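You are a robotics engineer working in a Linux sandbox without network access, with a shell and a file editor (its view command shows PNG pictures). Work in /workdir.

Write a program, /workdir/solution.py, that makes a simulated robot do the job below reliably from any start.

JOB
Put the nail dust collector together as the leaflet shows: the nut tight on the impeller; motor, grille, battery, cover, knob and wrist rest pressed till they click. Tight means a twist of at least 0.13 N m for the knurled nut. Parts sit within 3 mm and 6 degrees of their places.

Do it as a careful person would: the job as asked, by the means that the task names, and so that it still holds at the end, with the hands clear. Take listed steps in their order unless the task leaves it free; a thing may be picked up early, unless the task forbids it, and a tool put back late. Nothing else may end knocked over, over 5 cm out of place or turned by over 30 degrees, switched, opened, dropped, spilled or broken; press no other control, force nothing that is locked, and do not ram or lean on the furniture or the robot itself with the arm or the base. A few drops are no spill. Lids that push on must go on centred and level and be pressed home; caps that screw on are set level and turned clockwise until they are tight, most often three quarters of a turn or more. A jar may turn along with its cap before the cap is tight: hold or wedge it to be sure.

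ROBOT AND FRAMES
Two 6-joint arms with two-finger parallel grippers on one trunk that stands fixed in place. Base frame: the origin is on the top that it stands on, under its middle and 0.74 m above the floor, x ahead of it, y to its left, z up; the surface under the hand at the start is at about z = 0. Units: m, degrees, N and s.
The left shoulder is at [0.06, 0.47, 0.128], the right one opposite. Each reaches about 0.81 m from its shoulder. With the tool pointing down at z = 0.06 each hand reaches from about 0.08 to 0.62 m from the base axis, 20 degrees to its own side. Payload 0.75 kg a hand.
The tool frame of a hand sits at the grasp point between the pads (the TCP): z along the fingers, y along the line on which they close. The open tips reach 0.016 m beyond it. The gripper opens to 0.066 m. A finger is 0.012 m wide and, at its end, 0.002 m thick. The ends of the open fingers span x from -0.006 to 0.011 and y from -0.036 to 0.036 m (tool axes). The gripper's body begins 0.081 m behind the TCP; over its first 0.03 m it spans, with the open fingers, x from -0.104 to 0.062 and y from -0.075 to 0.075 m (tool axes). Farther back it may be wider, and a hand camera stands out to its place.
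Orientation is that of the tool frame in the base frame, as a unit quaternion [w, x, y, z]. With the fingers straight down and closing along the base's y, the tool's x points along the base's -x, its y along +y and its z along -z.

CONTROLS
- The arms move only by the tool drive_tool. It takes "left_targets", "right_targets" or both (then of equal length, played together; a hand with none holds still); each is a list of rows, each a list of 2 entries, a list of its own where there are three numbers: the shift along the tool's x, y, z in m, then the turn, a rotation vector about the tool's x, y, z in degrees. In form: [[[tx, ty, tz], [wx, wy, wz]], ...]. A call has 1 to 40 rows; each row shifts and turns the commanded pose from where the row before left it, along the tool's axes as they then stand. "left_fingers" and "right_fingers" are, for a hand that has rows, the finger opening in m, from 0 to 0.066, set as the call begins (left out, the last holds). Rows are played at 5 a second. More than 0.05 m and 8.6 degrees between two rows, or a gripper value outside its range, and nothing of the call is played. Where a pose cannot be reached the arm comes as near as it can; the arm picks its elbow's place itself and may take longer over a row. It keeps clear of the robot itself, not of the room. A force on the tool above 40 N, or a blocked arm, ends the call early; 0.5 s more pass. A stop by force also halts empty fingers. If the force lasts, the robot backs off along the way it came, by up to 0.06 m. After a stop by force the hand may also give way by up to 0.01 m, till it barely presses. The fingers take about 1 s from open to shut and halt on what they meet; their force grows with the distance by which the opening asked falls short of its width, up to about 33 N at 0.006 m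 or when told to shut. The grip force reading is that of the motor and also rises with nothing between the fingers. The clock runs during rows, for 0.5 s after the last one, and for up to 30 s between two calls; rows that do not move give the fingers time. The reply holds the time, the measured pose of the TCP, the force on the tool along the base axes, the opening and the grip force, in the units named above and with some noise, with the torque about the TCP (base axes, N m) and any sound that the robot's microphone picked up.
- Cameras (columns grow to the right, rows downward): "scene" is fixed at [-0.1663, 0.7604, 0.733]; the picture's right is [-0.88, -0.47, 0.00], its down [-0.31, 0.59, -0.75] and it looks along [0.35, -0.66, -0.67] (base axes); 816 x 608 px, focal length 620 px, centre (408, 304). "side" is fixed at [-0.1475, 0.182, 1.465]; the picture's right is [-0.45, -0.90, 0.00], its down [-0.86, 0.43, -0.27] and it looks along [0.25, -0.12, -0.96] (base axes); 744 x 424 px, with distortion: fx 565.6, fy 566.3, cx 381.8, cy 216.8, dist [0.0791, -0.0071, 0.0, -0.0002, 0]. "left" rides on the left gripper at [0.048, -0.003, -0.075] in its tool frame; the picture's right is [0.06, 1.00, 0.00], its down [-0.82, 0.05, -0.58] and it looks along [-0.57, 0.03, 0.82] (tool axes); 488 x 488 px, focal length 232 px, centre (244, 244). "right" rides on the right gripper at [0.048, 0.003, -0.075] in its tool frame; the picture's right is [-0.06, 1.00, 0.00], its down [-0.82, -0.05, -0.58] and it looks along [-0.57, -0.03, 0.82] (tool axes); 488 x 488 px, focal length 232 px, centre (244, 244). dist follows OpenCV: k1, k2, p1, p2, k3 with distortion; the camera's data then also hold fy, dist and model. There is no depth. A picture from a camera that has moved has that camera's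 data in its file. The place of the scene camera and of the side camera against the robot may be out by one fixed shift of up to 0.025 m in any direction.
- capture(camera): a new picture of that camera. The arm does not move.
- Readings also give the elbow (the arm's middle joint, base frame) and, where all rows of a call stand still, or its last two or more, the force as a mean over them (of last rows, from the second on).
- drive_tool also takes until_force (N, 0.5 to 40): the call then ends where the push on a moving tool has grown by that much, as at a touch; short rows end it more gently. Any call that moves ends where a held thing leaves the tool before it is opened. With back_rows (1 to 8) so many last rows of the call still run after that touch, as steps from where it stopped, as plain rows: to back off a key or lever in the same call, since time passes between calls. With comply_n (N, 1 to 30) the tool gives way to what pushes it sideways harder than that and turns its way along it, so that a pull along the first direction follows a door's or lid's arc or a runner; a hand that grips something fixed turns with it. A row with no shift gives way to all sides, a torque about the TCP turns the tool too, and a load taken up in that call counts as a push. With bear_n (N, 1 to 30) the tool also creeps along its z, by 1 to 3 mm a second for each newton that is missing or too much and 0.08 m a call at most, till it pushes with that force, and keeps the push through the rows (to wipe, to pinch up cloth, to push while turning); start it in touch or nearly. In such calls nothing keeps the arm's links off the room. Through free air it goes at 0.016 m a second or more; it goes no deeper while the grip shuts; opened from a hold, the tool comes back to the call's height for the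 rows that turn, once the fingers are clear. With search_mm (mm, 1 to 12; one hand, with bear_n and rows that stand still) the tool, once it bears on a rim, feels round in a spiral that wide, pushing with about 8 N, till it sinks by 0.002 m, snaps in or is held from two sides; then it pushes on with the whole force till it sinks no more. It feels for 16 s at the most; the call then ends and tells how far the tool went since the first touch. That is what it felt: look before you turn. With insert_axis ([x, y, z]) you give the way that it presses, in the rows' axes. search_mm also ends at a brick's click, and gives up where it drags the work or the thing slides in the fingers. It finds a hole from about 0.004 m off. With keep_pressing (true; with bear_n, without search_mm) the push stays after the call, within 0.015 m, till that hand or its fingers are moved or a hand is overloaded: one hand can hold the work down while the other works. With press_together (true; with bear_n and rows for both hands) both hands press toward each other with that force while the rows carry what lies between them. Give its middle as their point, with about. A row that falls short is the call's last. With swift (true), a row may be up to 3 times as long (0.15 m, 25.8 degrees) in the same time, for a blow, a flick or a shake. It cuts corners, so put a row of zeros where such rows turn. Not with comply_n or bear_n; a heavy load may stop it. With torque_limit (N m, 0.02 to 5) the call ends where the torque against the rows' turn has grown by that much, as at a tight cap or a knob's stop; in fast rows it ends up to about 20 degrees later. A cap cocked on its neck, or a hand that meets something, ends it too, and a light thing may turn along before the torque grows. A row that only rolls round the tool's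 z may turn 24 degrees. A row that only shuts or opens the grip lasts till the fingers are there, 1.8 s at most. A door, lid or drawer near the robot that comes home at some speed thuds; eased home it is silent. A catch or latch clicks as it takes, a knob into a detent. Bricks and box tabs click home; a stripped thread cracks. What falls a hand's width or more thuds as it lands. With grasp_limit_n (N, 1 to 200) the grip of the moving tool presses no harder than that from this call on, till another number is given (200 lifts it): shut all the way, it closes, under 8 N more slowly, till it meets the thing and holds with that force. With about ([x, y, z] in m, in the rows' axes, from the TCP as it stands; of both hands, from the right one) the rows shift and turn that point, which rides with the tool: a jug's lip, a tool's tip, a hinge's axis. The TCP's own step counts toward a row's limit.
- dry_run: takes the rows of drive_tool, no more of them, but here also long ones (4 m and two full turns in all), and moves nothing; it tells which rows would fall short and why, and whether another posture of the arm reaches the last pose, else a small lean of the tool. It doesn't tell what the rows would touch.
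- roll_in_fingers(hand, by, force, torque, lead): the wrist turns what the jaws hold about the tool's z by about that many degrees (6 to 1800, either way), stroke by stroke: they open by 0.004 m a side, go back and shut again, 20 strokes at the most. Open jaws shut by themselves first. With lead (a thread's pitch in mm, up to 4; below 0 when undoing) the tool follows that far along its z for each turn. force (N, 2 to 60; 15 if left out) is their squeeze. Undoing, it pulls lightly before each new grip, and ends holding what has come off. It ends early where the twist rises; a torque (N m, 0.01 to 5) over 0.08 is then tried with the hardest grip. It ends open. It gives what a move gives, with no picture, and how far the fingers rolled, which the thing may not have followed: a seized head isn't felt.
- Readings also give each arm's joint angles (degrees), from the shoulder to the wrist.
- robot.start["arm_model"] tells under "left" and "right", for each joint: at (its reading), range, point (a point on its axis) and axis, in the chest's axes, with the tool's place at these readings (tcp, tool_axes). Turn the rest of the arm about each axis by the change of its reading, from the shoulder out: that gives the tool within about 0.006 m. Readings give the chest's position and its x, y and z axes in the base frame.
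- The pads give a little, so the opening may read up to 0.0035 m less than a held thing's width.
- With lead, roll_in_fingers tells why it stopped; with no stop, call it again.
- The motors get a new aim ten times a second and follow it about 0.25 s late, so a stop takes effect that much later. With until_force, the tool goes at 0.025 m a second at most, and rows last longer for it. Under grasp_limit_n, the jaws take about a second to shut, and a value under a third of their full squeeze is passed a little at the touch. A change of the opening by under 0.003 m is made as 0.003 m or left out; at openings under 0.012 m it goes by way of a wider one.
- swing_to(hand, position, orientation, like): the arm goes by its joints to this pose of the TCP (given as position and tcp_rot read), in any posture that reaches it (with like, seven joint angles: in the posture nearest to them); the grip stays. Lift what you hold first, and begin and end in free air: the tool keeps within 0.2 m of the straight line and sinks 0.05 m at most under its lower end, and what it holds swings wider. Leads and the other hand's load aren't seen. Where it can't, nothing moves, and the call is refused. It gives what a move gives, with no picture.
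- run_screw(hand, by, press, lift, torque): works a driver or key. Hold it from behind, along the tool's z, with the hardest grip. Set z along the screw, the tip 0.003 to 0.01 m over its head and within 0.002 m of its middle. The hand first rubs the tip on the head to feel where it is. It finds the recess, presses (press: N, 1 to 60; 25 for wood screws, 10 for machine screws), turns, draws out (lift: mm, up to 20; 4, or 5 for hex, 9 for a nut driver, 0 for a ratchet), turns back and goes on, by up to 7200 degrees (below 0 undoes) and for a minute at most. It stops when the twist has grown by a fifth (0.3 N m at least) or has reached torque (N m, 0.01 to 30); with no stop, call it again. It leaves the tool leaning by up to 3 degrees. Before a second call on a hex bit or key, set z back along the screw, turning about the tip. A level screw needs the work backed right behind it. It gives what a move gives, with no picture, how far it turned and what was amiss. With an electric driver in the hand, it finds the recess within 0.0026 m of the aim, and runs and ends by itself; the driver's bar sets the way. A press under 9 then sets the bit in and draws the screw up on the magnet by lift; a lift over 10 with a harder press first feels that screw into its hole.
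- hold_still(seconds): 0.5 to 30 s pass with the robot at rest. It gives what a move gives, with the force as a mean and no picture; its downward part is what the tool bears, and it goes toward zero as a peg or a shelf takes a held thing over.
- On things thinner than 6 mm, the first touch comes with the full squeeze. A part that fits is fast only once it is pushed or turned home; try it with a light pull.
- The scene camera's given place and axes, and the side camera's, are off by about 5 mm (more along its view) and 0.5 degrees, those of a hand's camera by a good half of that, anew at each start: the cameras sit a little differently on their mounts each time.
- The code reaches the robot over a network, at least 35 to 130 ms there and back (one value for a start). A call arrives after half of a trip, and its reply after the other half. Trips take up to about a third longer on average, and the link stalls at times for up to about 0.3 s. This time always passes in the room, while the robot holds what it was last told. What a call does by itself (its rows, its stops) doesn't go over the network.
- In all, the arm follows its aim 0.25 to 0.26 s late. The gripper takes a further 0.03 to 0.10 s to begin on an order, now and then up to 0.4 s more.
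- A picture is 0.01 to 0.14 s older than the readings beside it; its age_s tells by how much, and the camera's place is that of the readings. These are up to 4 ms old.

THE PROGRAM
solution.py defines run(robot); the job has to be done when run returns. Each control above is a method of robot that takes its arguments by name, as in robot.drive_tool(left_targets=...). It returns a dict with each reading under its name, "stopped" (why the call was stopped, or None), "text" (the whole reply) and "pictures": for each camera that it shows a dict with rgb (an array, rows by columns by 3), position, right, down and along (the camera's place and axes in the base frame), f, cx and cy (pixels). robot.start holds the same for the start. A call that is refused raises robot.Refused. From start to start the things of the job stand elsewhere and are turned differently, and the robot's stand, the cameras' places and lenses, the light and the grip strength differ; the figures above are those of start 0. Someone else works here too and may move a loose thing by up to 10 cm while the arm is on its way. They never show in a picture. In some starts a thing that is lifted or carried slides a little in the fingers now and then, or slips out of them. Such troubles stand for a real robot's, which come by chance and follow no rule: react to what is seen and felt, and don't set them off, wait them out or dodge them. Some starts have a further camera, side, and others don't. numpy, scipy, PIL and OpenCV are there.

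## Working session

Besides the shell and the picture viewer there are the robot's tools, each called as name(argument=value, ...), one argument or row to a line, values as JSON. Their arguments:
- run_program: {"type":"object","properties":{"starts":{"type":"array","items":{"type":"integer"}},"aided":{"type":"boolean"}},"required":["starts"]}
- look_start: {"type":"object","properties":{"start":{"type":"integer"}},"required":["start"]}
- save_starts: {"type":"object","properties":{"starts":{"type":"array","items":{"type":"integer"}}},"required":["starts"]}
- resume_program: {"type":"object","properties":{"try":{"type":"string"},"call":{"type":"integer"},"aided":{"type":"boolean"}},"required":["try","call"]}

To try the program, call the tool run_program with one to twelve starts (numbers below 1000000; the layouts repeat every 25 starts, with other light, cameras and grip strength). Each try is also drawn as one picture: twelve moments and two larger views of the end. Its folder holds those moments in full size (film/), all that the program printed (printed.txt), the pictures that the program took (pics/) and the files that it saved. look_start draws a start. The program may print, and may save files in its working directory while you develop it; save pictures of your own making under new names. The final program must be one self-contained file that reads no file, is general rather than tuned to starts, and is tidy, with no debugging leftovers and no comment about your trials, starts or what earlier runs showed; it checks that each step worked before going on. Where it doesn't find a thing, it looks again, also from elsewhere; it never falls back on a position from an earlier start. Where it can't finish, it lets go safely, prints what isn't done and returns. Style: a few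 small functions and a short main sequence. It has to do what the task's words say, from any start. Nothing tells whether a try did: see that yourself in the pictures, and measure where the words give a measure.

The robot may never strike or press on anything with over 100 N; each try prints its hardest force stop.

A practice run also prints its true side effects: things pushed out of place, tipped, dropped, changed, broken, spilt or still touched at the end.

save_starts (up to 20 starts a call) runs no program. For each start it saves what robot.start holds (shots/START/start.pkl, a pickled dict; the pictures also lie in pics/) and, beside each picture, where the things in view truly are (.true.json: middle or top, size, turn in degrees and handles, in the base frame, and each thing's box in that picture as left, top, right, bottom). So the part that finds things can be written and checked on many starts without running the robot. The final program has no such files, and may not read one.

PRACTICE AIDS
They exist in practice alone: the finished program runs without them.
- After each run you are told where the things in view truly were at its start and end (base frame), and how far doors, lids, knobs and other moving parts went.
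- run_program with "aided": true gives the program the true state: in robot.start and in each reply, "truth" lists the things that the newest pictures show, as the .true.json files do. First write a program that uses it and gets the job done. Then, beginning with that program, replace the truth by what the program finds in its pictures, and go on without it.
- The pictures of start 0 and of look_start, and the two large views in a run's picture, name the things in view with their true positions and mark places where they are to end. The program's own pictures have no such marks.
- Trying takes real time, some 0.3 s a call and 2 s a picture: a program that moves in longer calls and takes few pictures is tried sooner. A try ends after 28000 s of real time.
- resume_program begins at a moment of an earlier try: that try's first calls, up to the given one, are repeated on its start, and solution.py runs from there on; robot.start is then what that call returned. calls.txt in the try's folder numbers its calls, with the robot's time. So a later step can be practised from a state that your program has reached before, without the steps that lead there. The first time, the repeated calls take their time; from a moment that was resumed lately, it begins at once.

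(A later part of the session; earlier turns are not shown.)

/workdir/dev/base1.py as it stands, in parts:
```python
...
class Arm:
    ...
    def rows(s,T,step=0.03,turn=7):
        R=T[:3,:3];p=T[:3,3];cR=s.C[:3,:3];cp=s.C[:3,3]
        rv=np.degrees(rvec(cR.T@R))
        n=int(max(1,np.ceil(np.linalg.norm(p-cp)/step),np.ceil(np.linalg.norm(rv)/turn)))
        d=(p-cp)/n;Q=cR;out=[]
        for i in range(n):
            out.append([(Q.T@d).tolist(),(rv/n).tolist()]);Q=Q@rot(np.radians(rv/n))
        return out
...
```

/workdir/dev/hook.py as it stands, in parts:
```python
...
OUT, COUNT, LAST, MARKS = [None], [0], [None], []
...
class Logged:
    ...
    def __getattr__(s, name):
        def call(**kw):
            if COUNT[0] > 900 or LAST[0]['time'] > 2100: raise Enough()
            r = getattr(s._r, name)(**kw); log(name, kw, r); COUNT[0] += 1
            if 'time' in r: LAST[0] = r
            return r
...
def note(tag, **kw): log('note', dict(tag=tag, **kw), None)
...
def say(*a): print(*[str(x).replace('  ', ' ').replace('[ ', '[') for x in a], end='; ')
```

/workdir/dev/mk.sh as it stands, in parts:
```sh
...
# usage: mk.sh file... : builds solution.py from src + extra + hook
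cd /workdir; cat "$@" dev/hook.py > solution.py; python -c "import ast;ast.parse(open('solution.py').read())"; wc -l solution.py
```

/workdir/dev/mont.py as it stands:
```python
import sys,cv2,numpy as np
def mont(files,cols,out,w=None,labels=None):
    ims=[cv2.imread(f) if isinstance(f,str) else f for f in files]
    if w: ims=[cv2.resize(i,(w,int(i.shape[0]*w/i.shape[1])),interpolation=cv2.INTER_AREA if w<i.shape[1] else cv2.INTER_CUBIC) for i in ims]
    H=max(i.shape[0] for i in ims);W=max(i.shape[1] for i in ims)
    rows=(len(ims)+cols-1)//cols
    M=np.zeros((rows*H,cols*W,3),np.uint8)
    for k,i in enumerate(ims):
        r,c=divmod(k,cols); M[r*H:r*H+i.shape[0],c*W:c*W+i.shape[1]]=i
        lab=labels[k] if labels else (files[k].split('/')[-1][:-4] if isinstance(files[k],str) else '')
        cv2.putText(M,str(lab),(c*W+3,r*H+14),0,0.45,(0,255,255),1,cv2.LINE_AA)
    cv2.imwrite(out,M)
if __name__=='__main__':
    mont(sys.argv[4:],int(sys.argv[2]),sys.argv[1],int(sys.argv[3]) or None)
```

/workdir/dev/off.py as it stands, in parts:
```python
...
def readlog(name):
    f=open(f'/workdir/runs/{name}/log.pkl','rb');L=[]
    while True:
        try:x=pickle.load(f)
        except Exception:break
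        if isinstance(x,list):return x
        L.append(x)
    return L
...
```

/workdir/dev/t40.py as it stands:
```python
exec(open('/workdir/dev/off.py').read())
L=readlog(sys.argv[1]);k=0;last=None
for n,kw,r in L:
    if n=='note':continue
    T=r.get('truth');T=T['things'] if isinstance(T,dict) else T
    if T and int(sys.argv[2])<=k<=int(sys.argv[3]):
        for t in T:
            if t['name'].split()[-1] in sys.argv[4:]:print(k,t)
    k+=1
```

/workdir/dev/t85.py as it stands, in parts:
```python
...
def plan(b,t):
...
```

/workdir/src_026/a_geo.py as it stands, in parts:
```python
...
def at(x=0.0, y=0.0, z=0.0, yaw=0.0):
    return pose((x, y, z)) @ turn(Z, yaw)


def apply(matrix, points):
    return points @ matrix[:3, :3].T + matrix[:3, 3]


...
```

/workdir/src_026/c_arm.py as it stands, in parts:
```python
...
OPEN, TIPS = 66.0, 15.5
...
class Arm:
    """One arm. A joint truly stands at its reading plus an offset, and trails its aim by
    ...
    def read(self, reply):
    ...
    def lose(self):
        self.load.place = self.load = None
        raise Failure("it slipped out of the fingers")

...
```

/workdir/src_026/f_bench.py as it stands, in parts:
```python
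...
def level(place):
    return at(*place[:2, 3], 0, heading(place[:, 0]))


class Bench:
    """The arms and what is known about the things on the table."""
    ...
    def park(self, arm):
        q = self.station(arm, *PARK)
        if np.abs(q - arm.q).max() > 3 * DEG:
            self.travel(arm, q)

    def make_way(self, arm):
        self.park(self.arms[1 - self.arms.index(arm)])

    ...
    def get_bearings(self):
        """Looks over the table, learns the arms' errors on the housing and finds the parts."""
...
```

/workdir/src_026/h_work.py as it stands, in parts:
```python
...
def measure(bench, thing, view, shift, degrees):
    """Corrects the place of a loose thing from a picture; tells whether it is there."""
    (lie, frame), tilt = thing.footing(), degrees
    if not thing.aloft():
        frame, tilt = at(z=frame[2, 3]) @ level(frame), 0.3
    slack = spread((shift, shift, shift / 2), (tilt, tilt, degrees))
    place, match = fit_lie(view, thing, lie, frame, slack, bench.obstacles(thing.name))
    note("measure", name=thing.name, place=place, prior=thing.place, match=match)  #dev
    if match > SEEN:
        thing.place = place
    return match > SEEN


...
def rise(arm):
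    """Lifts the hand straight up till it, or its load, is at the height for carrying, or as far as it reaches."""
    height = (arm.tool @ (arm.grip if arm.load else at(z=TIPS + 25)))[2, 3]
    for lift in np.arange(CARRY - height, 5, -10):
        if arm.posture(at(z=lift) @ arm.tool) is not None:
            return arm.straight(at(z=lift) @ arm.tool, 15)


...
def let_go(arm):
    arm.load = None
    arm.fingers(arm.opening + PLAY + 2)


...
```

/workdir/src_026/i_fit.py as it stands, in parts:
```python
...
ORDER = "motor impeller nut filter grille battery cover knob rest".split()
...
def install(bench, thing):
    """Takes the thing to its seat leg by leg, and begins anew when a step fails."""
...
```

```bash
cd /workdir && cat > dev/t87.py <<'E'
exec(open('/workdir/dev/off.py').read())
import collections
D=collections.defaultdict(list)
for run in sys.argv[1:]:
    L=readlog(run);ms=[]
    for n,kw,r in L[1:]:
        if n=='note':
            if kw['tag']=='measure':ms.append((kw['place'][2,3],kw['match'],kw['place'][2,2]))
            if kw['tag']=='pick' and ms[-1][2]>.95:D[kw['name']].append((run,np.round([m[0] for m in ms[-3:]],1),np.round([m[1] for m in ms[-3:]],2)))
for k,v in D.items():
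    z=np.array([x[1] for x in v]);m=np.array([x[2] for x in v]);print(k,len(v),'z mean',z.mean(0),'sd',z.std(0),'min',z.min(0),'max',z.max(0),'match',np.percentile(m[:,2],[0,10,50]))
for x in D['battery']:print(*x)
E
python dev/t87.py $(ls runs | grep '^02[2346]')
```

```text
motor 30 z mean [0.77 0.7  0.35] sd [1.06 1.12 0.99] min [-2.3 -2.  -2. ] max [2.3 2.4 2.3] match [0.4  0.44 0.53]
impeller 29 z mean [-0.42 -0.36 -0.29] sd [0.93 1.   1.  ] min [-2.1 -2.  -2.1] max [2.2 2.5 2.7] match [0.52 0.56 0.62]
nut 39 z mean [-0.1  -0.27 -0.71] sd [1.22 0.91 0.92] min [-4.  -2.9 -2.9] max [1.6 1.3 1.5] match [0.47 0.59 0.68]
filter 31 z mean [1.56 1.95 2.06] sd [9.9  9.89 9.89] min [-2.7 -2.3 -2.3] max [55.5 55.9 56. ] match [0.7  0.73 0.75]
grille 33 z mean [-0.12  0.04  0.03] sd [1.06 1.11 1.11] min [-3.2 -2.9 -2.6] max [3.1 3.4 3.4] match [0.56 0.59 0.64]
battery 29 z mean [-1.65 -1.4  -1.21] sd [1.93 1.21 0.97] min [-5.  -4.5 -3.8] max [1.1 0.6 0.5] match [0.45 0.54 0.64]
cover 28 z mean [ 0.11 -0.01 -0.07] sd [0.94 0.82 0.76] min [-3.  -2.3 -2. ] max [1.2 1.2 1. ] match [0.66 0.71 0.88]
knob 27 z mean [-0.67 -0.2  -0.02] sd [0.89 1.18 1.15] min [-2.5 -2.9 -2.4] max [1.2 1.9 1.9] match [0.49 0.54 0.59]
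rest 27 z mean [-0.92 -0.11  0.14] sd [1.09 1.09 1.13] min [-2.9 -2.4 -2.1] max [1.9 2.1 2.2] match [0.62 0.79 0.88]
022_start11 [-2.3 -2.3 -2.4] [0.55 0.7  0.66]
022_start3 [-1.9 -2.1 -1.7] [0.76 0.76 0.74]
022_start4 [ 1.1 -0.1 -0.1] [0.61 0.63 0.69]
022_start5 [-4.6 -3.9 -3.6] [0.87 0.83 0.72]
022_start7 [-5.  -1.5 -1. ] [0.7  0.7  0.71]
022_start9 [-3.9 -2.3 -0.7] [0.7  0.6  0.61]
023_start1 [1.  0.6 0.5] [0.7  0.69 0.69]
023_start13 [-2.9 -1.9 -1.4] [0.52 0.57 0.61]
023_start14 [ 0.6 -0.5 -0.9] [0.75 0.74 0.75]
023_start2 [0.8 0.3 0.2] [0.56 0.57 0.54]
023_start3 [-1.3 -2.4 -1.9] [0.77 0.75 0.73]
023_start7 [-4.8 -1.4 -1.1] [0.67 0.7  0.71]
024_start10 [-0.6 -1.2 -1.2] [0.44 0.47 0.45]
024_start12 [-0.2 -1.  -1. ] [0.57 0.63 0.59]
024_start15 [-4.1 -1.1 -1. ] [0.67 0.68 0.69]
024_start16 [0.6 0.3 0.3] [0.49 0.54 0.52]
024_start17 [-1.4 -1.6 -1.4] [0.61 0.62 0.6 ]
024_start18 [-1.4 -0.3 -0.3] [0.62 0.61 0.6 ]
024_start19 [-3.3 -2.9 -0.8] [0.63 0.55 0.66]
024_start20 [-0.4 -0.1 -0.9] [0.61 0.61 0.67]
024_start20 [ 0.8  0.1 -0.1] [0.73 0.62 0.67]
026_start17 [-1.5 -1.5 -1.6] [0.64 0.62 0.64]
026_start21 [-0.5 -1.2 -1.3] [0.59 0.62 0.59]
026_start22 [-1.7 -1.6 -1.4] [0.54 0.58 0.64]
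026_start23 [-1.3 -2.2 -2.2] [0.8  0.61 0.72]
026_start24 [ 0.6 -0.2 -1. ] [0.5  0.58 0.52]
026_start6 [-2.  -1.8 -1.6] [0.51 0.63 0.58]
026_start7 [-4.9 -4.5 -3.8] [0.69 0.63 0.61]
026_start8 [-3.4 -2.2 -1.7] [0.68 0.62 0.57]
```

```bash
cd /workdir && python - <<'E'
p='src/h_work.py';s=open(p).read()
s=s.replace("frame, tilt = at(z=frame[2, 3]) @ level(frame), 0.3","frame, tilt = at(z=np.clip(frame[2, 3], -1, 1)) @ level(frame), 0.3")
open(p,'w').write(s)
p='dev/hook.py';s=open(p).read()
s=s.replace("COUNT[0] > 900 or LAST[0]['time'] > 2100","COUNT[0] > 1100 or LAST[0]['time'] > 2600")
open(p,'w').write(s)
E
cat > dev/x_drop.py <<'E'


# dev: lets parts fall on their way, to practise the recovery
DROP = dict(rng=None, names=[], armed=False)
_carry, _drive = carry, Arm.drive
def carry(bench, plan, opening=None):
    bench.make_way(plan.arm)
    load = plan.arm.load
    DROP['armed'] = bool(load and load.name in DROP['names'])
    if DROP['armed']: DROP['names'].remove(load.name)
    try: _carry(bench, plan, opening)
    finally: DROP['armed'] = False
def drive(self, rows, opening=None, squeeze=200, pushing=False, **options):
    if DROP['armed'] and self.load and len(rows) > 5:
        DROP['armed'] = False
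        k = int(DROP['rng'].integers(1, len(rows) - 3))
        _drive(self, rows[:k])
        _drive(self, rows[k:k + 3], self.opening + 12)
        say('\nDROP', self.load.name, COUNT[0], apply(self.tool, TIPS * Z).round())
        self.aim = self.q.copy()
        self.lose()
    return _drive(self, rows, opening, squeeze, pushing, **options)
Arm.drive = drive
def run(robot):
    bench = Bench(robot)
    DROP['rng'] = rng = np.random.default_rng(int(robot.start['pictures']['left']['rgb'].sum()))
    DROP['names'] = list(rng.choice(ORDER, 5, replace=False, p=np.array([2, 2, 2, 2, 1, 3, 3, 3, 2]) / 20))
    bench.get_bearings()
    note("cal", o=[a.offset for a in bench.arms], m=[a.mount for a in bench.arms], H=bench.housing.place)
    for name in ORDER:
        bench.searches = 5
        try:
            if name == 'nut' and name not in DROP['names']: continue
            install(bench, bench.things[name])
        except (Failure, GiveUp, robot.Refused) as failure:
            print(f"Not done: {name} ({failure}).")
            for arm in bench.arms:
                arm.heard = ""
                with suppress(Failure, robot.Refused):
                    let_go(arm); rise(arm); bench.park(arm)
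    for arm in bench.arms:
        bench.park(arm)
E
dev/mk.sh src/[a-i]*.py dev/x_drop.py
```

```text
1618 solution.py
```

run_program(
  starts=[26,27,28,29,34,35,38,44],
  aided=true,
)

```text
start 26: the program ran to its end; ended at 1728 s after 728 calls; force stops 0; side effects: none; picture: runs/027_start26/film.png
truly, at the start (base frame, m): fan impeller middle [0.399, 0.175, 0.006], turned 173.0 degrees; pleated filter middle [0.229, 0.186, 0.013], turned 11.0 degrees; fan motor middle [0.167, -0.239, 0.015], turned 165.0 degrees; knurled nut middle [0.444, 0.002, 0.005], turned 162.0 degrees; intake grille middle [0.355, 0.364, 0.009], turned -15.0 degrees; battery pack middle [0.083, -0.184, 0.021], turned 95.0 degrees; battery cover middle [0.299, -0.226, 0.008], turned -80.0 degrees; fan knob middle [0.116, -0.352, 0.008], turned 61.0 degrees; wrist rest middle [0.448, -0.341, 0.013], turned 53.0 degrees; dust collector housing middle [0.26, -0.05, 0.041], turned -90.0 degrees; dust collector leaflet middle [0.592, 0.015, 0.133], turned -96.0 degrees
truly, at the end (base frame, m): fan impeller middle [0.24, -0.02, 0.03], turned 169.0 degrees; pleated filter middle [0.24, -0.02, 0.061], turned 90.0 degrees; fan motor middle [0.24, -0.02, 0.026], turned -179.0 degrees; knurled nut middle [0.444, 0.002, 0.005], turned 162.0 degrees; intake grille middle [0.24, -0.02, 0.072], turned -90.0 degrees; battery pack middle [0.259, -0.121, 0.061], turned 90.0 degrees; battery cover middle [0.282, -0.323, 0.008], turned 107.0 degrees; fan knob middle [0.191, -0.121, 0.078], turned 61.0 degrees; wrist rest middle [0.414, -0.224, 0.019], turned 69.0 degrees

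motor r 8.3 via 153; 
DROP motor 63 [174. -274.  83.]; Trouble with the motor: it slipped out of the fingers.

SEARCH; 
motor r 17.6 via 258; Trouble with the motor: it lies askew in the fingers.

motor r 4.4  292; tap [-0.5 -0.9 -1.9]; in [-0.7 -0.4 0.4]; p 18;  snap; 
impeller l 0.4  343; 
DROP impeller 143 [256. -9. 114.]; Trouble with the impeller: it slipped out of the fingers.

SEARCH; 
impeller l 0.3  437; tap [-0.4 1. -6.4]; in [-0.5 0.5 -1.1]; seen [0.4 0.6 -1.7] 0 0.69;  ; 
filter l 0.5  500; 
DROP filter 213 [238. -17. 123.]; Trouble with the filter: it slipped out of the fingers.

SEARCH; 
filter l 0.3 via 631; 
filter l 0.3  666; tap [-0.5 0.5 -7.3]; in [-0.2 -0.6 -0.4]; seen [0.1 -0.8 -1.2] 0 0.75;  ; 
grille l 0.3  742; tap [-0.3 -0.7 -2.7]; in [-0.2 -0.8 2.2]; SHOVE [0.7 -1.1 2.2] False; tap [-0.1 1. -3.5]; in [0.2 0.4 0.9]; p 18; p 27; snap ; 
battery r 0.8  834; tap [-1.3 -0.5 -5. ]; in [-0.7 0.3 3.8]; p 18;  snap; 
cover r 0.4  889; 
DROP cover 397 [279. -165. 110.]; Trouble with the cover: it slipped out of the fingers.

SEARCH; 
SEARCH; 
SEARCH; Not done: cover (it is nowhere to be seen).

knob r 2.0  1189; tap [0.3 -0.6 -4.1]; in [0.4 -0.2 0.7]; p 18;  snap; 
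rest r 0.2  1236; 
DROP rest 548 [435. -242. 114.]; Trouble with the rest: it slipped out of the fingers.

SEARCH; 
rest r 0.2  1308; Trouble with the rest: it has been moved.

rest r 0.2  1329; Trouble with the rest: it slipped out of the fingers.

SEARCH; 
rest r 0.2  1406; Trouble with the rest: it slipped out of the fingers.

SEARCH; 
rest r 0.2  1492; Trouble with the rest: it has been moved.
Trouble with the rest: it does not stay where it is seen.
Trouble with the rest: it does not stay where it is seen.
Trouble with the rest: it does not stay where it is seen.
Trouble with the rest: it does not stay where it is seen.
Trouble with the rest: it does not stay where it is seen.
Not done: rest (all tries failed).

calls 728 time 1728 cpu 379 MB 363

start 27: the program ran to its end; ended at 1533 s after 706 calls; force stops 0; side effects: none; picture: runs/027_start27/film.png
truly, at the start (base frame, m): fan impeller middle [0.388, 0.236, 0.006], turned -97.0 degrees; pleated filter middle [0.208, 0.275, 0.013], turned 161.0 degrees; fan motor middle [0.406, -0.141, 0.015], turned -76.0 degrees; knurled nut middle [0.271, -0.41, 0.005], turned 12.0 degrees; intake grille middle [0.4, 0.428, 0.009], turned -160.0 degrees; battery pack middle [0.14, -0.171, 0.021], turned 84.0 degrees; battery cover middle [0.231, -0.219, 0.008], turned -165.0 degrees; fan knob middle [0.225, -0.363, 0.008], turned -46.0 degrees; wrist rest middle [0.454, -0.285, 0.013], turned -5.0 degrees; dust collector housing middle [0.26, 0.0, 0.041], turned -90.0 degrees; dust collector leaflet middle [0.6, -0.007, 0.133], turned -91.0 degrees
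truly, at the end (base frame, m): fan impeller middle [0.238, 0.028, 0.03], turned 64.0 degrees; pleated filter middle [0.237, 0.028, 0.061], turned 91.0 degrees; fan motor middle [0.237, 0.028, 0.026], turned 179.0 degrees; knurled nut middle [0.237, 0.028, 0.041], turned 28.0 degrees; intake grille middle [0.237, 0.028, 0.072], turned -179.0 degrees; battery pack middle [0.258, -0.073, 0.061], turned 91.0 degrees; battery cover middle [0.257, -0.073, 0.078], turned 91.0 degrees; fan knob middle [0.19, -0.074, 0.078], turned 4.0 degrees; wrist rest middle [0.329, 0.0, 0.083], turned 91.0 degrees

motor r 8.8 via 147; 
DROP motor 60 [398. -128.  97.]; Trouble with the motor: it slipped out of the fingers.

SEARCH; 
motor r 4.8  241; tap [0.5 0.3 -5.3]; in [0.6 0.4 -0.7]; p 18;  snap; 
impeller l 0.2  311; tap [-0.6 1.8 -1.4]; tap [0.  0.6 -5.3]; in [-0.2 1. -0.3]; seen [-0.2 0.4 -1.4] 1 0.76;  ; 
nut r 2.6  398; 
DROP nut 182 [320. -334. 132.]; Trouble with the nut: it slipped out of the fingers.

SEARCH; 
nut r 2.5  482; gauge [0.4 0.6 -1.3]; tap [-0. -0.2 -3.6]; 5; -2; -2; -3; -3; -2; -2; -2; -0; 0; 1; 1; -0; -0; -1; 0; -1; 0; 0; 0; 1; 0; -0; -1; -1 STALL; tighten [0.16 0.18 0.18 0.21 0.06 0.22 0.26 0.27] 0.11 22.5; p 18; p 27;  thudpopsnap; 
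filter l 0.1  837; tap [2.3 -0.5 -5.3]; in [2.3 -1.1 7.8]; SHOVE [1.5 -2.2 8.9] False; tap [-0.4 0. -7.3]; in [-0.1 -0.3 0.3]; seen [0. -0.6 -0.9] 1 0.74;  ; 
grille l 0.1  934; 
DROP grille 413 [326. 104. 117.]; Trouble with the grille: it slipped out of the fingers.

SEARCH; 
grille l 0.0  1038; Trouble with the grille: it has been moved.

grille l 0.0  1051; tap [-0.6 -0.2 -4. ]; in [-0.4 -0.2 0.4]; p 18; p 27; snap ; 
battery r 0.7  1110; tap [-0.3 -0.1 -8.2]; in [0.5 -0.  3.9]; p 18;  snap; 
cover r 0.5  1172; 
DROP cover 527 [239. -183. 112.]; Trouble with the cover: it slipped out of the fingers.

SEARCH; 
cover r 0.4  1248; tap [0.1 -0.1 -6.9]; in [0.2 0.7 1.2]; p 18;  snap; 
knob r 0.0  1316; 
DROP knob 611 [246. -261. 127.]; Trouble with the knob: it slipped out of the fingers.

SEARCH; 
knob r 0.0  1405; tap [-0. -0.1 -5.6]; in [-0.  0.7 1.1]; p 18;  thudsnap; 
rest r 0.7  1462; tap [-1.2 -1.8 -7.1]; in [-0.6 -0.9 0.6]; p 18; p 27;  snap; 
calls 706 time 1533 cpu 240 MB 362

start 28: the program ran to its end; ended at 1528 s after 706 calls; force stops 0; side effects: none; picture: runs/027_start28/film.png
truly, at the start (base frame, m): fan impeller middle [0.334, 0.299, 0.006], turned -1.0 degrees; pleated filter middle [0.085, 0.206, 0.013], turned -88.0 degrees; fan motor middle [0.141, -0.112, 0.015], turned 22.0 degrees; knurled nut middle [0.464, 0.025, 0.005], turned 128.0 degrees; intake grille middle [0.338, 0.495, 0.009], turned 74.0 degrees; battery pack middle [0.085, -0.034, 0.021], turned -8.0 degrees; battery cover middle [0.317, -0.239, 0.008], turned -41.0 degrees; fan knob middle [0.101, -0.223, 0.008], turned 29.0 degrees; wrist rest middle [0.421, -0.107, 0.013], turned 167.0 degrees; dust collector housing middle [0.31, 0.1, 0.041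], turned -90.0 degrees; dust collector leaflet middle [0.654, 0.056, 0.133], turned -93.0 degrees
truly, at the end (base frame, m): fan impeller middle [0.29, 0.133, 0.03], turned -33.0 degrees; pleated filter middle [0.29, 0.133, 0.061], turned -91.0 degrees; fan motor middle [0.29, 0.133, 0.026], turned -1.0 degrees; knurled nut middle [0.29, 0.133, 0.041], turned 112.0 degrees; intake grille middle [0.29, 0.133, 0.072], turned -1.0 degrees; battery pack middle [0.307, 0.032, 0.061], turned -91.0 degrees; battery cover middle [0.307, 0.032, 0.078], turned -90.0 degrees; fan knob middle [0.24, 0.032, 0.078], turned 45.0 degrees; wrist rest middle [0.381, 0.102, 0.083], turned -90.0 degrees

motor r 8.5 via 148; 
motor l 5.2  198; tap [-0.4 0.1 -5.1]; in [-0. -0.6 0.6]; p 18; snap ; 
impeller l 0.2  244; 
DROP impeller 106 [326. 233. 112.]; Trouble with the impeller: it slipped out of the fingers.

SEARCH; 
impeller l 0.1  335; tap [-0.4 1. -7.7]; in [-0.3 0.6 -1. ]; seen [-0.3 0.3 -1.6] 0 0.69; thud ; 
nut l 5.6 via 401; 
DROP nut 177 [471. 158. 123.]; Trouble with the nut: it slipped out of the fingers.

SEARCH; 
nut l 2.9  488; gauge [0.4 -0.6 -1.3]; tap [-0.2 0.2 -4.3]; 2; -2; -2; -2; -2; -2; -1; -1; -0; 0; 0; 0; 0; 0; 1; 0; 0; 1; 0; 0; -0; -0; -1; -1; -1 STALL; tighten [0.17 0.1 0.13 0.14 0.14 0.14 0.17 0.18 0.21 0.19 0.24] 0.09 22.1; thud ; 
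filter l 0.0  814; tap [-0.6 0.5 -5.8]; in [0.2 -0.3 -1.4]; seen [0.2 0.9 -0.9] 1 0.79;  ; 
grille l 0.0  867; tap [0.7 0.2 -2.7]; in [0.7 0.1 1.8]; SHOVE [0.9 0. 1.9] False; tap [-0.6 0.6 -3.6]; in [-0.4 0.5 1. ]; p 18; p 27; snap ; 
battery r 5.4  958; 
DROP battery 423 [138.  0. 159.]; Trouble with the battery: it slipped out of the fingers.

SEARCH; 
battery r 3.6  1048; tap [1.8 -0.5 -6. ]; in [2.9 0.3 7.7]; p 18;  thudsnap; 
cover r 1.9  1090; 
DROP cover 487 [334. -114. 132.]; Trouble with the cover: it slipped out of the fingers.

SEARCH; 
cover r 1.9  1160; tap [-0.4 0.7 -5.4]; in [0.7 1.2 0.5]; p 18; p 27;  thudsnap; 
knob r 0.4  1254; 
DROP knob 574 [227. 32. 105.]; Trouble with the knob: it slipped out of the fingers.

SEARCH; 
knob l 0.0 via 1372; 
knob l 0.0  1403; tap [-0.4 1. -3.4]; in [0.5 -1.  0.4]; p 18; snap ; 
rest r 5.1  1452; tap [1.2 0.8 -0.9]; tap [0.5 0.2 -0.2]; tap [0.1 -1.8 -3.1]; in [0.2 -1.5 7.6]; SHOVE [-0.2 -2.1 1.5] True; p 18; p 27;  snap; 
calls 706 time 1528 cpu 244 MB 361

start 29: the program ran to its end; ended at 2223 s after 1101 calls; force stops 0; side effects: collector knob is still touched; picture: runs/027_start29/film.png
truly, at the start (base frame, m): fan impeller middle [0.226, 0.255, 0.006], turned -94.0 degrees; pleated filter middle [-0.036, 0.271, 0.013], turned -37.0 degrees; fan motor middle [0.093, -0.333, 0.015], turned 89.0 degrees; knurled nut middle [0.082, -0.102, 0.005], turned 161.0 degrees; intake grille middle [0.256, 0.433, 0.009], turned 25.0 degrees; battery pack middle [0.006, -0.273, 0.021], turned -72.0 degrees; battery cover middle [0.187, -0.216, 0.008], turned 5.0 degrees; fan knob middle [-0.094, -0.042, 0.008], turned 54.0 degrees; wrist rest middle [0.375, -0.237, 0.013], turned -173.0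 degrees; dust collector leaflet middle [0.496, 0.127, 0.133], turned -94.0 degrees; dust collector housing middle [0.16, 0.05, 0.041], turned -90.0 degrees
truly, at the end (base frame, m): fan impeller middle [0.14, 0.081, 0.03], turned -145.0 degrees; pleated filter middle [0.14, 0.081, 0.061], turned -90.0 degrees; fan motor middle [0.14, 0.081, 0.026], turned -180.0 degrees; knurled nut middle [0.14, 0.081, 0.041], turned -167.0 degrees; intake grille middle [0.14, 0.081, 0.072], turned 0.0 degrees; battery pack middle [0.158, -0.02, 0.061], turned -90.0 degrees; battery cover middle [0.158, -0.02, 0.078], turned -90.0 degrees; fan knob middle [0.033, -0.195, 0.112], turned 107.0 degrees; wrist rest middle [0.375, -0.237, 0.013], turned -173.0 degrees; dust collector housing middle [0.16, 0.051, 0.041], turned -90.0 degrees; dust collector leaflet middle [0.496, 0.127, 0.133], turned -94.0 degrees
.03 -0.01 0.  0.02 0.02 -0.03] 0.07 22.3; -1; -1; tighten [-0.02 -0.01 0.  0.  -0.01 0.04 -0.03 -0.01 0.03 -0.02 -0.01 -0.03 0.  -0.02 0.03 -0.03 -0.02 -0.04 0.01 0.  -0.03 0.03 0.02 0.01] 0.07 22.2; 1; 1; tighten [0.  0.02 -0.03 0.  0.  0.01 0.  -0.02 0.  0.02 0.  0.01 0.03 -0.01 0.03 0.  0.01 0.02 0.02 -0.04 0.01 0.  -0.01 0.02] 0.07 22.2; 1; 0; tighten [-0.03 0.01 -0.02 0.02 0.04 -0.01 -0.02 0.01 0.03 -0.01 -0.05 -0.03 0.05 0.01 -0.01 0.  0.  -0.01 -0.04 0.01 -0.02 -0.02 0.03 0.01] 0.07 22.2; -0; -1; tighten [0.01 0.  0.02 -0.04 0.  -0.03 -0.06 -0.03 0.02 0.01 -0.01 0.01 0.02 -0.02 0.01 -0.04 -0.02 -0.02 0.01 -0.02 0.01 -0.02 0.02 0.03] 0.07 22.3; -1; 1; tighten [0.05 0.02 -0.01 -0.04 -0.03 -0.01 -0.02 -0.01 -0.01 -0.04 0.02 0.01 -0.01 0.  0.02 -0.02 0.03 -0.01 0.01 0.03 0.02 0.  -0.03 -0.03] 0.07 22.2; Not done: nut (it does not come tight).

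filter l 0.3  1265; Trouble with the filter: it has been moved.

filter l 0.3  1280; tap [-0.5 -1.2 -4. ]; in [-0.7 -1.2 -0.6]; seen [-0.1 -0.4 -0.6] 2 0.72;  ; 
grille l 0.1  1331; 
DROP grille 674 [271. 246. 128.]; Trouble with the grille: it slipped out of the fingers.

SEARCH; 
grille l 0.0  1417; tap [-0.8 0.4 -3.9]; in [-0.8 -0.1 0.9]; p 18; p 27; thudsnap ; 
battery r 1.0  1476; tap [-1.2 -0.3 -6.7]; in [-0.2 -0.2 4. ]; p 18;  snap; 
cover r 0.5  1519; tap [0.1 -0.1 -6.2]; in [0.1 0.6 0.8]; p 18;  snap; 
knob r 1.4  1586; 
DROP knob 803 [45. -143. 218.]; Trouble with the knob: it slipped out of the fingers.

SEARCH; 
knob r 0.1  1672; tap [-0.5 0.2 -2.7]; in [-0.5 0.4 8.2]; SHOVE [-0.5 0.8 8.1] False; tap [-0. -0.4 -2.7]; in [-0. -0.2 8.2]; SHOVE [-0.  0.3 8.2] False; tap [0.3 0.7 -2.8]; in [0.3 0.8 8.1]; SHOVE [0.3 1.2 8.1] False; tap [0.3 0.3 -2.7]; in [0.4 0.5 8.4]; SHOVE [0.3 0.9 8.2] False; p 18; p 27; p 35; search; in [4.1 6.4 -3.9]; SHOVE [7. 11.5 1. ] False; Trouble with the knob: it does not go in.

SEARCH; 
knob r 0.0  1936; tap [-0.4 -0.8 -3.1]; in [-0.5 -0.5 7.8]; SHOVE [0. 1.3 7.8] False; tap [-0.4 -1.3 -3. ]; in [-0.4 -1.1 7.9]; SHOVE [-0.4 -0.6 8. ] False; tap [0.6 1.7 -0. ]; tap [0.8 1.6 -1.4]; p 18; p 27; p 35; search; in [1.6 -7.4 2. ]; SHOVE [1.8 -7.7 2.5] False; Trouble with the knob: it does not go in.

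SEARCH; 
knob r 0.0  2210;   File "solution.py", line 1576, in run
  File "solution.py", line 1515, in install
  File "solution.py", line 1258, in pick
  File "solution.py", line 536, in look
  File "solution.py", line 1602, in call
<run_path>.Enough

calls 1101 time 2223 cpu 250 MB 363

start 34: the program ran to its end; ended at 2248 s after 900 calls; force stops 0; side effects: none; picture: runs/027_start34/film.png
truly, at the start (base frame, m): fan impeller middle [0.332, 0.257, 0.006], turned -119.0 degrees; pleated filter middle [0.11, 0.169, 0.013], turned -168.0 degrees; fan motor middle [0.474, -0.093, 0.015], turned -123.0 degrees; knurled nut middle [0.228, -0.159, 0.005], turned -44.0 degrees; intake grille middle [0.285, 0.5, 0.009], turned -148.0 degrees; battery pack middle [0.221, -0.329, 0.021], turned 48.0 degrees; battery cover middle [0.35, -0.172, 0.008], turned -107.0 degrees; fan knob middle [0.015, -0.139, 0.008], turned -116.0 degrees; wrist rest middle [0.391, -0.32, 0.013], turned -99.0 degrees; dust collector housing middle [0.31, 0.0, 0.041], turned -90.0 degrees; dust collector leaflet middle [0.645, 0.095, 0.133], turned -89.0 degrees
truly, at the end (base frame, m): fan impeller middle [0.295, 0.067, 0.03], turned -139.0 degrees; pleated filter middle [0.258, 0.074, 0.083], turned -106.0 degrees; fan motor middle [0.295, 0.067, 0.026], turned -95.0 degrees; knurled nut middle [0.228, -0.159, 0.005], turned -44.0 degrees; intake grille middle [0.285, 0.5, 0.009], turned -148.0 degrees; battery pack middle [0.221, -0.329, 0.021], turned 48.0 degrees; battery cover middle [0.35, -0.172, 0.008], turned -107.0 degrees; fan knob middle [0.015, -0.139, 0.008], turned -116.0 degrees; wrist rest middle [0.391, -0.32, 0.013], turned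 -99.0 degrees

motor r 7.7 via 146; 
DROP motor 65 [288. -252. 108.]; Trouble with the motor: it slipped out of the fingers.

SEARCH; 
motor r 9.7 via 249; 
motor r 5.0  296; Trouble with the motor: the housing is not where it was.

SEARCH; 
motor r 5.2  461; tap [-0.4 0.3 -5.4]; in [-0.2 0.7 0.3]; p 18;  thudsnap; 
impeller l 0.2  551; tap [-0.6 0.8 -7.3]; in [-0.2 0.5 -1. ]; seen [-0.2 0.4 -1.7] 0 0.76;  ; 
filter l 0.1  597; 
DROP filter 258 [294. 65. 123.]; Trouble with the filter: it slipped out of the fingers.

SEARCH; 
SEARCH; 
SEARCH; Not done: filter (the housing is lost).

SEARCH; 
SEARCH; 
SEARCH; Not done: grille (the housing is lost).

SEARCH; 
SEARCH; 
SEARCH; Not done: battery (the housing is lost).

SEARCH; 
SEARCH; 
SEARCH; Not done: cover (the housing is lost).

SEARCH; 
SEARCH; 
SEARCH; Not done: knob (the housing is lost).

SEARCH; 
SEARCH; 
SEARCH; Not done: rest (the housing is lost).

calls 900 time 2248 cpu 656 MB 365

start 35: the program ran to its end; ended at 1293 s after 623 calls; force stops 0; side effects: none; picture: runs/027_start35/film.png
truly, at the start (base frame, m): fan impeller middle [0.355, 0.171, 0.006], turned 178.0 degrees; pleated filter middle [0.136, 0.132, 0.013], turned 65.0 degrees; fan motor middle [0.073, -0.164, 0.015], turned -52.0 degrees; knurled nut middle [0.558, -0.38, 0.005], turned 134.0 degrees; intake grille middle [0.285, 0.315, 0.009], turned -88.0 degrees; battery pack middle [0.36, -0.404, 0.021], turned -54.0 degrees; battery cover middle [0.26, -0.463, 0.008], turned -122.0 degrees; fan knob middle [0.461, -0.093, 0.008], turned 60.0 degrees; wrist rest middle [0.449, -0.343, 0.013], turned -80.0 degrees; dust collector housing middle [0.31, -0.1, 0.041], turned -90.0 degrees; dust collector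 leaflet middle [0.638, -0.085, 0.133], turned -90.0 degrees
truly, at the end (base frame, m): fan impeller middle [0.29, -0.07, 0.03], turned 163.0 degrees; pleated filter middle [0.29, -0.069, 0.061], turned 90.0 degrees; fan motor middle [0.29, -0.07, 0.026], turned -90.0 degrees; knurled nut middle [0.558, -0.38, 0.005], turned 134.0 degrees; intake grille middle [0.29, -0.07, 0.072], turned -90.0 degrees; battery pack middle [0.309, -0.171, 0.061], turned -90.0 degrees; battery cover middle [0.308, -0.171, 0.078], turned -90.0 degrees; fan knob middle [0.234, -0.155, 0.078], turned 85.0 degrees; wrist rest middle [0.381, -0.1, 0.083], turned -90.0 degrees; dust collector housing middle [0.31, -0.1, 0.041], turned -90.0 degrees

motor r 7.6 via 147; 
DROP motor 61 [54. -151.  96.]; Trouble with the motor: it slipped out of the fingers.

SEARCH; 
motor r 9.2 via 241; 
motor r 7.2 via 287; 
motor r 4.4  320; tap [-0.6 -0.2 -5.1]; in [-0.6 -0.4 0. ]; p 18;  snap; 
impeller l 1.8  374; tap [-0.1 0.2 -5.3]; in [-0.1 0.1 0.4]; seen [0.4 0. -1.8] 0 0.75;  ; 
filter l 1.6  448; 
DROP filter 201 [224. -9. 143.]; Trouble with the filter: it slipped out of the fingers.

SEARCH; 
filter r 0.6  527; tap [0.1 -1.6 -4.1]; in [0.6 -0.1 6.6]; SHOVE [0.4 -2.2 7.2] False; tap [0.2 0.2 -3.4]; in [-0.3 0.9 0.3]; seen [-0.2 0.6 -1.6] 1 0.78;  ; 
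grille l 1.7  592; tap [-0.8 0.6 -3.6]; in [-0.8 0.3 1. ]; p 18; p 27; snap ; 
battery r 0.3  667; 
DROP battery 323 [362. -337. 140.]; Trouble with the battery: it slipped out of the fingers.

SEARCH; 
battery r 0.2  754; Trouble with the battery: it has been moved.

battery r 0.2  766; tap [-1.1 -0.2 -5.2]; in [-0.4 0.3 3.8]; p 18;  thudsnap; 
cover r 0.3  832; tap [-0.2 -0.8 -6.7]; in [0.4 0.2 0.5]; p 18; p 27;  snap; 
knob r 0.5  895; 
DROP knob 440 [241. -170. 112.]; Trouble with the knob: it slipped out of the fingers.

SEARCH; 
SEARCH; 
SEARCH; Not done: knob (it is nowhere to be seen).

rest r 4.0  1174; 
DROP rest 569 [444. -325. 157.]; Trouble with the rest: it slipped out of the fingers.

SEARCH; 
rest r 0.5  1248; tap [-0.4 0.3 -5.4]; in [-0.  0.7 0.5]; p 18; p 27;  thudsnap; 
calls 623 time 1293 cpu 286 MB 364

start 38: the program ran to its end; ended at 1065 s after 489 calls; force stops 0; side effects: none; picture: runs/027_start38/film.png
truly, at the start (base frame, m): fan impeller middle [0.34, 0.206, 0.006], turned -79.0 degrees; pleated filter middle [0.178, 0.249, 0.013], turned 17.0 degrees; fan motor middle [0.307, -0.325, 0.015], turned 52.0 degrees; knurled nut middle [0.104, -0.164, 0.005], turned 178.0 degrees; intake grille middle [0.375, 0.382, 0.009], turned 106.0 degrees; battery pack middle [0.219, -0.347, 0.021], turned -141.0 degrees; battery cover middle [0.022, -0.248, 0.008], turned 43.0 degrees; fan knob middle [0.331, -0.208, 0.008], turned 44.0 degrees; wrist rest middle [0.361, -0.066, 0.013], turned 88.0 degrees; dust collector leaflet middle [0.519, 0.015, 0.133], turned -90.0 degrees; dust collector housing middle [0.21, 0.0, 0.041], turned -90.0 degrees
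truly, at the end (base frame, m): fan impeller middle [0.19, 0.032, 0.018], turned -94.0 degrees; pleated filter middle [0.19, 0.03, 0.061], turned 90.0 degrees; fan motor middle [0.249, -0.401, 0.015], turned -33.0 degrees; knurled nut middle [0.104, -0.164, 0.005], turned 178.0 degrees; intake grille middle [0.19, 0.03, 0.072], turned 90.0 degrees; battery pack middle [0.209, -0.071, 0.061], turned 90.0 degrees; battery cover middle [0.208, -0.071, 0.078], turned -90.0 degrees; fan knob middle [0.141, -0.071, 0.078], turned 73.0 degrees; wrist rest middle [0.281, 0.0, 0.083], turned 90.0 degrees

motor r 7.5 via 146; 
DROP motor 61 [297. -324. 103.]; Trouble with the motor: it slipped out of the fingers.

SEARCH; Not done: motor (no hand can get at it).

impeller l 0.1  249; Trouble with the impeller: it has been moved.

impeller l 0.1  263; 
DROP impeller 110 [256. 101. 114.]; Trouble with the impeller: it slipped out of the fingers.

SEARCH; 
impeller l 0.1  355; tap [-0.1 2.7 -8.7]; in [-0.  2.2 -1.4]; seen [0.  1.9 -11.8] 0 0.68; thud ; 
filter l 0.3  417; 
DROP filter 180 [188. 27. 121.]; Trouble with the filter: it slipped out of the fingers.

SEARCH; 
filter l 0.0 via 549; 
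filter l 0.0  578; tap [0.2 0.4 -7.1]; in [0.6 -0.4 -0.5]; seen [0.5 -0.8 -0.9] 1 0.79;  ; 
grille l 0.1  631; 
DROP grille 279 [314. 139. 120.]; Trouble with the grille: it slipped out of the fingers.

SEARCH; 
grille l 0.1  722; tap [-0.3 0.8 -3.6]; in [0.1 0.2 1.1]; p 18; p 27; snap ; 
battery r 1.0  777; 
DROP battery 347 [224. -303. 151.]; Trouble with the battery: it slipped out of the fingers.

SEARCH; 
battery r 0.8  864; tap [-1. -0.3 -6.3]; in [0. 0.1 4.4]; p 18;  thudsnap; 
cover r 0.5  914; tap [-0.2 -0.6 -6. ]; in [-0.2 0.6 0.9]; p 18;  snap; 
knob r 0.0  953; tap [-0.6 -2.2 -2.3]; in [-0.1 -0.2 0.7]; p 18;  snap; 
rest r 2.7  1009; tap [-0.5 -0.4 -7.1]; in [-0.3 0.6 1.2]; p 18; p 27;  snap; 
calls 489 time 1065 cpu 298 MB 366

start 44: the program ran to its end; ended at 1397 s after 666 calls; force stops 0; side effects: none; picture: runs/027_start44/film.png
truly, at the start (base frame, m): fan impeller middle [0.369, 0.17, 0.006], turned -64.0 degrees; pleated filter middle [0.196, 0.17, 0.013], turned 134.0 degrees; fan motor middle [0.299, -0.373, 0.015], turned 107.0 degrees; knurled nut middle [0.099, -0.334, 0.005], turned 25.0 degrees; intake grille middle [0.47, 0.39, 0.009], turned -53.0 degrees; battery pack middle [0.419, -0.304, 0.021], turned 128.0 degrees; battery cover middle [0.218, -0.416, 0.008], turned -79.0 degrees; fan knob middle [0.304, -0.256, 0.008], turned 12.0 degrees; wrist rest middle [0.458, -0.439, 0.013], turned 147.0 degrees; dust collector housing middle [0.31, -0.1, 0.041], turned -90.0 degrees; dust collector leaflet middle [0.625, -0.015, 0.133], turned -92.0 degrees
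truly, at the end (base frame, m): fan impeller middle [0.29, -0.062, 0.03], turned -82.0 degrees; pleated filter middle [0.29, -0.062, 0.061], turned 90.0 degrees; fan motor middle [0.29, -0.062, 0.026], turned 0.0 degrees; knurled nut middle [0.099, -0.334, 0.005], turned 25.0 degrees; intake grille middle [0.29, -0.062, 0.072], turned -91.0 degrees; battery pack middle [0.308, -0.163, 0.061], turned 90.0 degrees; battery cover middle [0.307, -0.163, 0.078], turned -90.0 degrees; fan knob middle [0.247, -0.141, 0.078], turned 104.0 degrees; wrist rest middle [0.381, -0.093, 0.083], turned -91.0 degrees

motor r 7.7 via 152; 
DROP motor 60 [291. -400.  89.]; Trouble with the motor: it slipped out of the fingers.

SEARCH; 
motor r 12.2 via 248; 
motor r 4.5  288; tap [-0.6 -0.7 -3.5]; in [-0.4 0.2 2. ]; p 18;  snap; 
impeller l 1.8  349; 
DROP impeller 150 [297. -66. 115.]; Trouble with the impeller: it slipped out of the fingers.

SEARCH; 
impeller r 0.2 via 471; 
impeller r 0.2  501; tap [-0.4 -0.9 -6.6]; in [-0.1 0.1 -0.5]; seen [-0.2 0.6 -1.6] 1 0.66;  ; 
filter l 1.7  551; tap [-0.1 0. -6.6]; in [0.6 -0.6 0.6]; seen [0.5 -0.9 -1. ] 1 0.77;  ; 
grille l 1.6  619; 
DROP grille 278 [426. 86. 126.]; Trouble with the grille: it slipped out of the fingers.

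SEARCH; 
grille l 1.5  708; tap [-0.2 0.4 -0.1]; in [-0.1 0.4 2.2]; SHOVE [1.3 -0.3 2.3] False; tap [-0.6 -1.5 -1.8]; in [-0. -3.1 2.7]; SHOVE [-0.2 -3.4 2. ] False; tap [-0.2 0.4 -0.2]; in [-0.5 0.3 2.7]; SHOVE [1.2 -0.2 1.9] False; tap [-0.2 0.4 -1.3]; in [0. 0.6 0.7]; p 18; p 27; thudsnap ; 
battery r 0.2  884; tap [-1.4 0.3 -5.1]; in [-1. -0.  2.4]; p 18;  snap; 
cover r 0.2  938; 
DROP cover 444 [317. -177. 112.]; Trouble with the cover: it slipped out of the fingers.

SEARCH; 
cover r 3.5  1015; tap [-0.2 -0.1 -5.3]; in [0.3 0.4 0.8]; p 18;  thudsnap; 
SEARCH; 
knob r 0.1  1114; 
DROP knob 539 [248. -158. 119.]; Trouble with the knob: it slipped out of the fingers.

SEARCH; 
SEARCH; 
knob l 3.3  1275; Trouble with the knob: it has been moved.

knob l 5.3  1286; Trouble with the knob: it has been moved.

knob l 6.8  1300; Trouble with the knob: it has been moved.

knob l 4.5  1324; Trouble with the knob: it slipped out of the fingers.
Not done: knob (it is nowhere to be seen).

rest r 0.2  1351; tap [-0.6 -1.4 -6.1]; in [-0. -1. 1.]; p 18; p 27;  snap; 
calls 666 time 1397 cpu 300 MB 367
```

```bash
cd /workdir; head -c 2600 runs/027_start29/printed.txt | cut -c1-420; echo; python dev/t40.py 027_start26 400 440 cover | tail -3;  python dev/t40.py 027_start26 550 600 rest | tail -2; python dev/t40.py 027_start29 804 840 knob | tail -2; python dev/t40.py 027_start29 1 30 knob | tail -1; python dev/t40.py 027_start38 62 100 motor | tail -1
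```

```text
motor r 8.1 via 151; 
DROP motor 63 [113. -272. 105.]; Trouble with the motor: it slipped out of the fingers.

SEARCH; 
motor r 5.0  254; tap [-0.3 0.2 -4.4]; in [-0.4 0.2 0.7]; p 18;  thudsnap; 
impeller l 0.1  310; tap [0.1 0.7 -5.1]; in [0.3 0.4 -1.3]; seen [0.2 -0.3 -1.7] 0 0.72;  ; 
nut r 3.0  383; 
DROP nut 168 [108.  8. 121.]; Trouble with the nut: it slipped out of the fingers.

SEARCH; 
nut r 3.9  476; gauge [0.3 1. -2.1]; tap [0.1 -0.1 -4. ]; -1; -1; -0; -2; 0; 0; -2; -0; 1; 1; 2; 1; 0; 1; -0; 1; -0; 2; 1; 1; -1; 0; 1; 1; 0; 1; -1; -1; -0; -2; tighten [-0.01 -0.01 0.01 -0.03 -0.02 -0.04 0.03 -0.01 0.  -0.01 -0.05 -0.02 0.  0.01 0.03 0.  -0.05 -0.02 0.02 0.  -0.01 0.04 0.01 0.03] 0.07 22.3; -2; -1; tighten [-0.01 -0.01 0.04 0.06 0.03 0.04 0.02 0.  0.01 0.02 0.02 -0.04 0.03 0.01 0.03 -0.01 0.06 0.05 

filter l 0.3  1265; Trouble with the filter: it has been moved.

filter l 0.3  1280; tap [-0.5 -1.2 -4. ]; in [-0.7 -1.2 -0.6]; seen [-0.1 -0.4 -0.6] 2 0.72;  ; 
grille l 0.1  1331; 
DROP grille 674 [271. 246. 128.]; Trouble with the grille: it slipped out of the fingers.

SEARCH; 
grille l 0.0  1417; tap [-0.8 0.4 -3.9]; in [-0.8 -0.1 0.9]; p 18; p 27; thudsnap ; 
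battery r 1.0  1476; tap [-1.2 -0.3 -6.7]; in [-0.2 -0.2 4. ]; p 18;  snap; 
cover r 0.5  1519; tap [0.1

438 {'name': 'battery cover', 'centre': [0.311, -0.307, 0.008], 'size': [0.045, 0.077, 0.016], 'yaw': 116.0, 'tilt': 180, 'foot_top_z': [0.0, 0.016]}
439 {'name': 'battery cover', 'centre': [0.311, -0.307, 0.008], 'size': [0.045, 0.077, 0.016], 'yaw': 116.0, 'tilt': 180, 'foot_top_z': [0.0, 0.016]}
440 {'name': 'battery cover', 'centre': [0.311, -0.307, 0.008], 'size': [0.045, 0.077, 0.016], 'yaw': 116.0, 'tilt': 180, 'foot_top_z': [0.0, 0.016]}
599 {'name': 'wrist rest', 'centre': [0.365, -0.36, 0.013], 'size': [0.18, 0.038, 0.026], 'yaw': 57.0, 'tilt': 0, 'foot_top_z': [0.0, 0.026]}
600 {'name': 'wrist rest', 'centre': [0.365, -0.36, 0.013], 'size': [0.18, 0.038, 0.026], 'yaw': 57.0, 'tilt': 0, 'foot_top_z': [0.0, 0.026]}
839 {'name': 'fan knob', 'centre': [0.035, -0.19, 0.008], 'size': [0.024, 0.024, 0.016], 'yaw': 69.0, 'tilt': 180, 'foot_top_z': [0.0, 0.016]}
840 {'name': 'fan knob', 'centre': [0.037, -0.192, 0.112], 'size': [0.024, 0.024, 0.016], 'yaw': 69.0, 'tilt': 179, 'foot_top_z': [0.103, 0.12]}
30 {'name': 'fan knob', 'centre': [-0.094, -0.042, 0.008], 'size': [0.024, 0.024, 0.016], 'yaw': 54.0, 'tilt': 0, 'foot_top_z': [0.0, 0.016]}
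100 {'name': 'fan motor', 'centre': [0.249, -0.401, 0.015], 'size': [0.032, 0.032, 0.04], 'yaw': -33.0, 'tilt': 95, 'foot_top_z': [-0.003, 0.032]}
```

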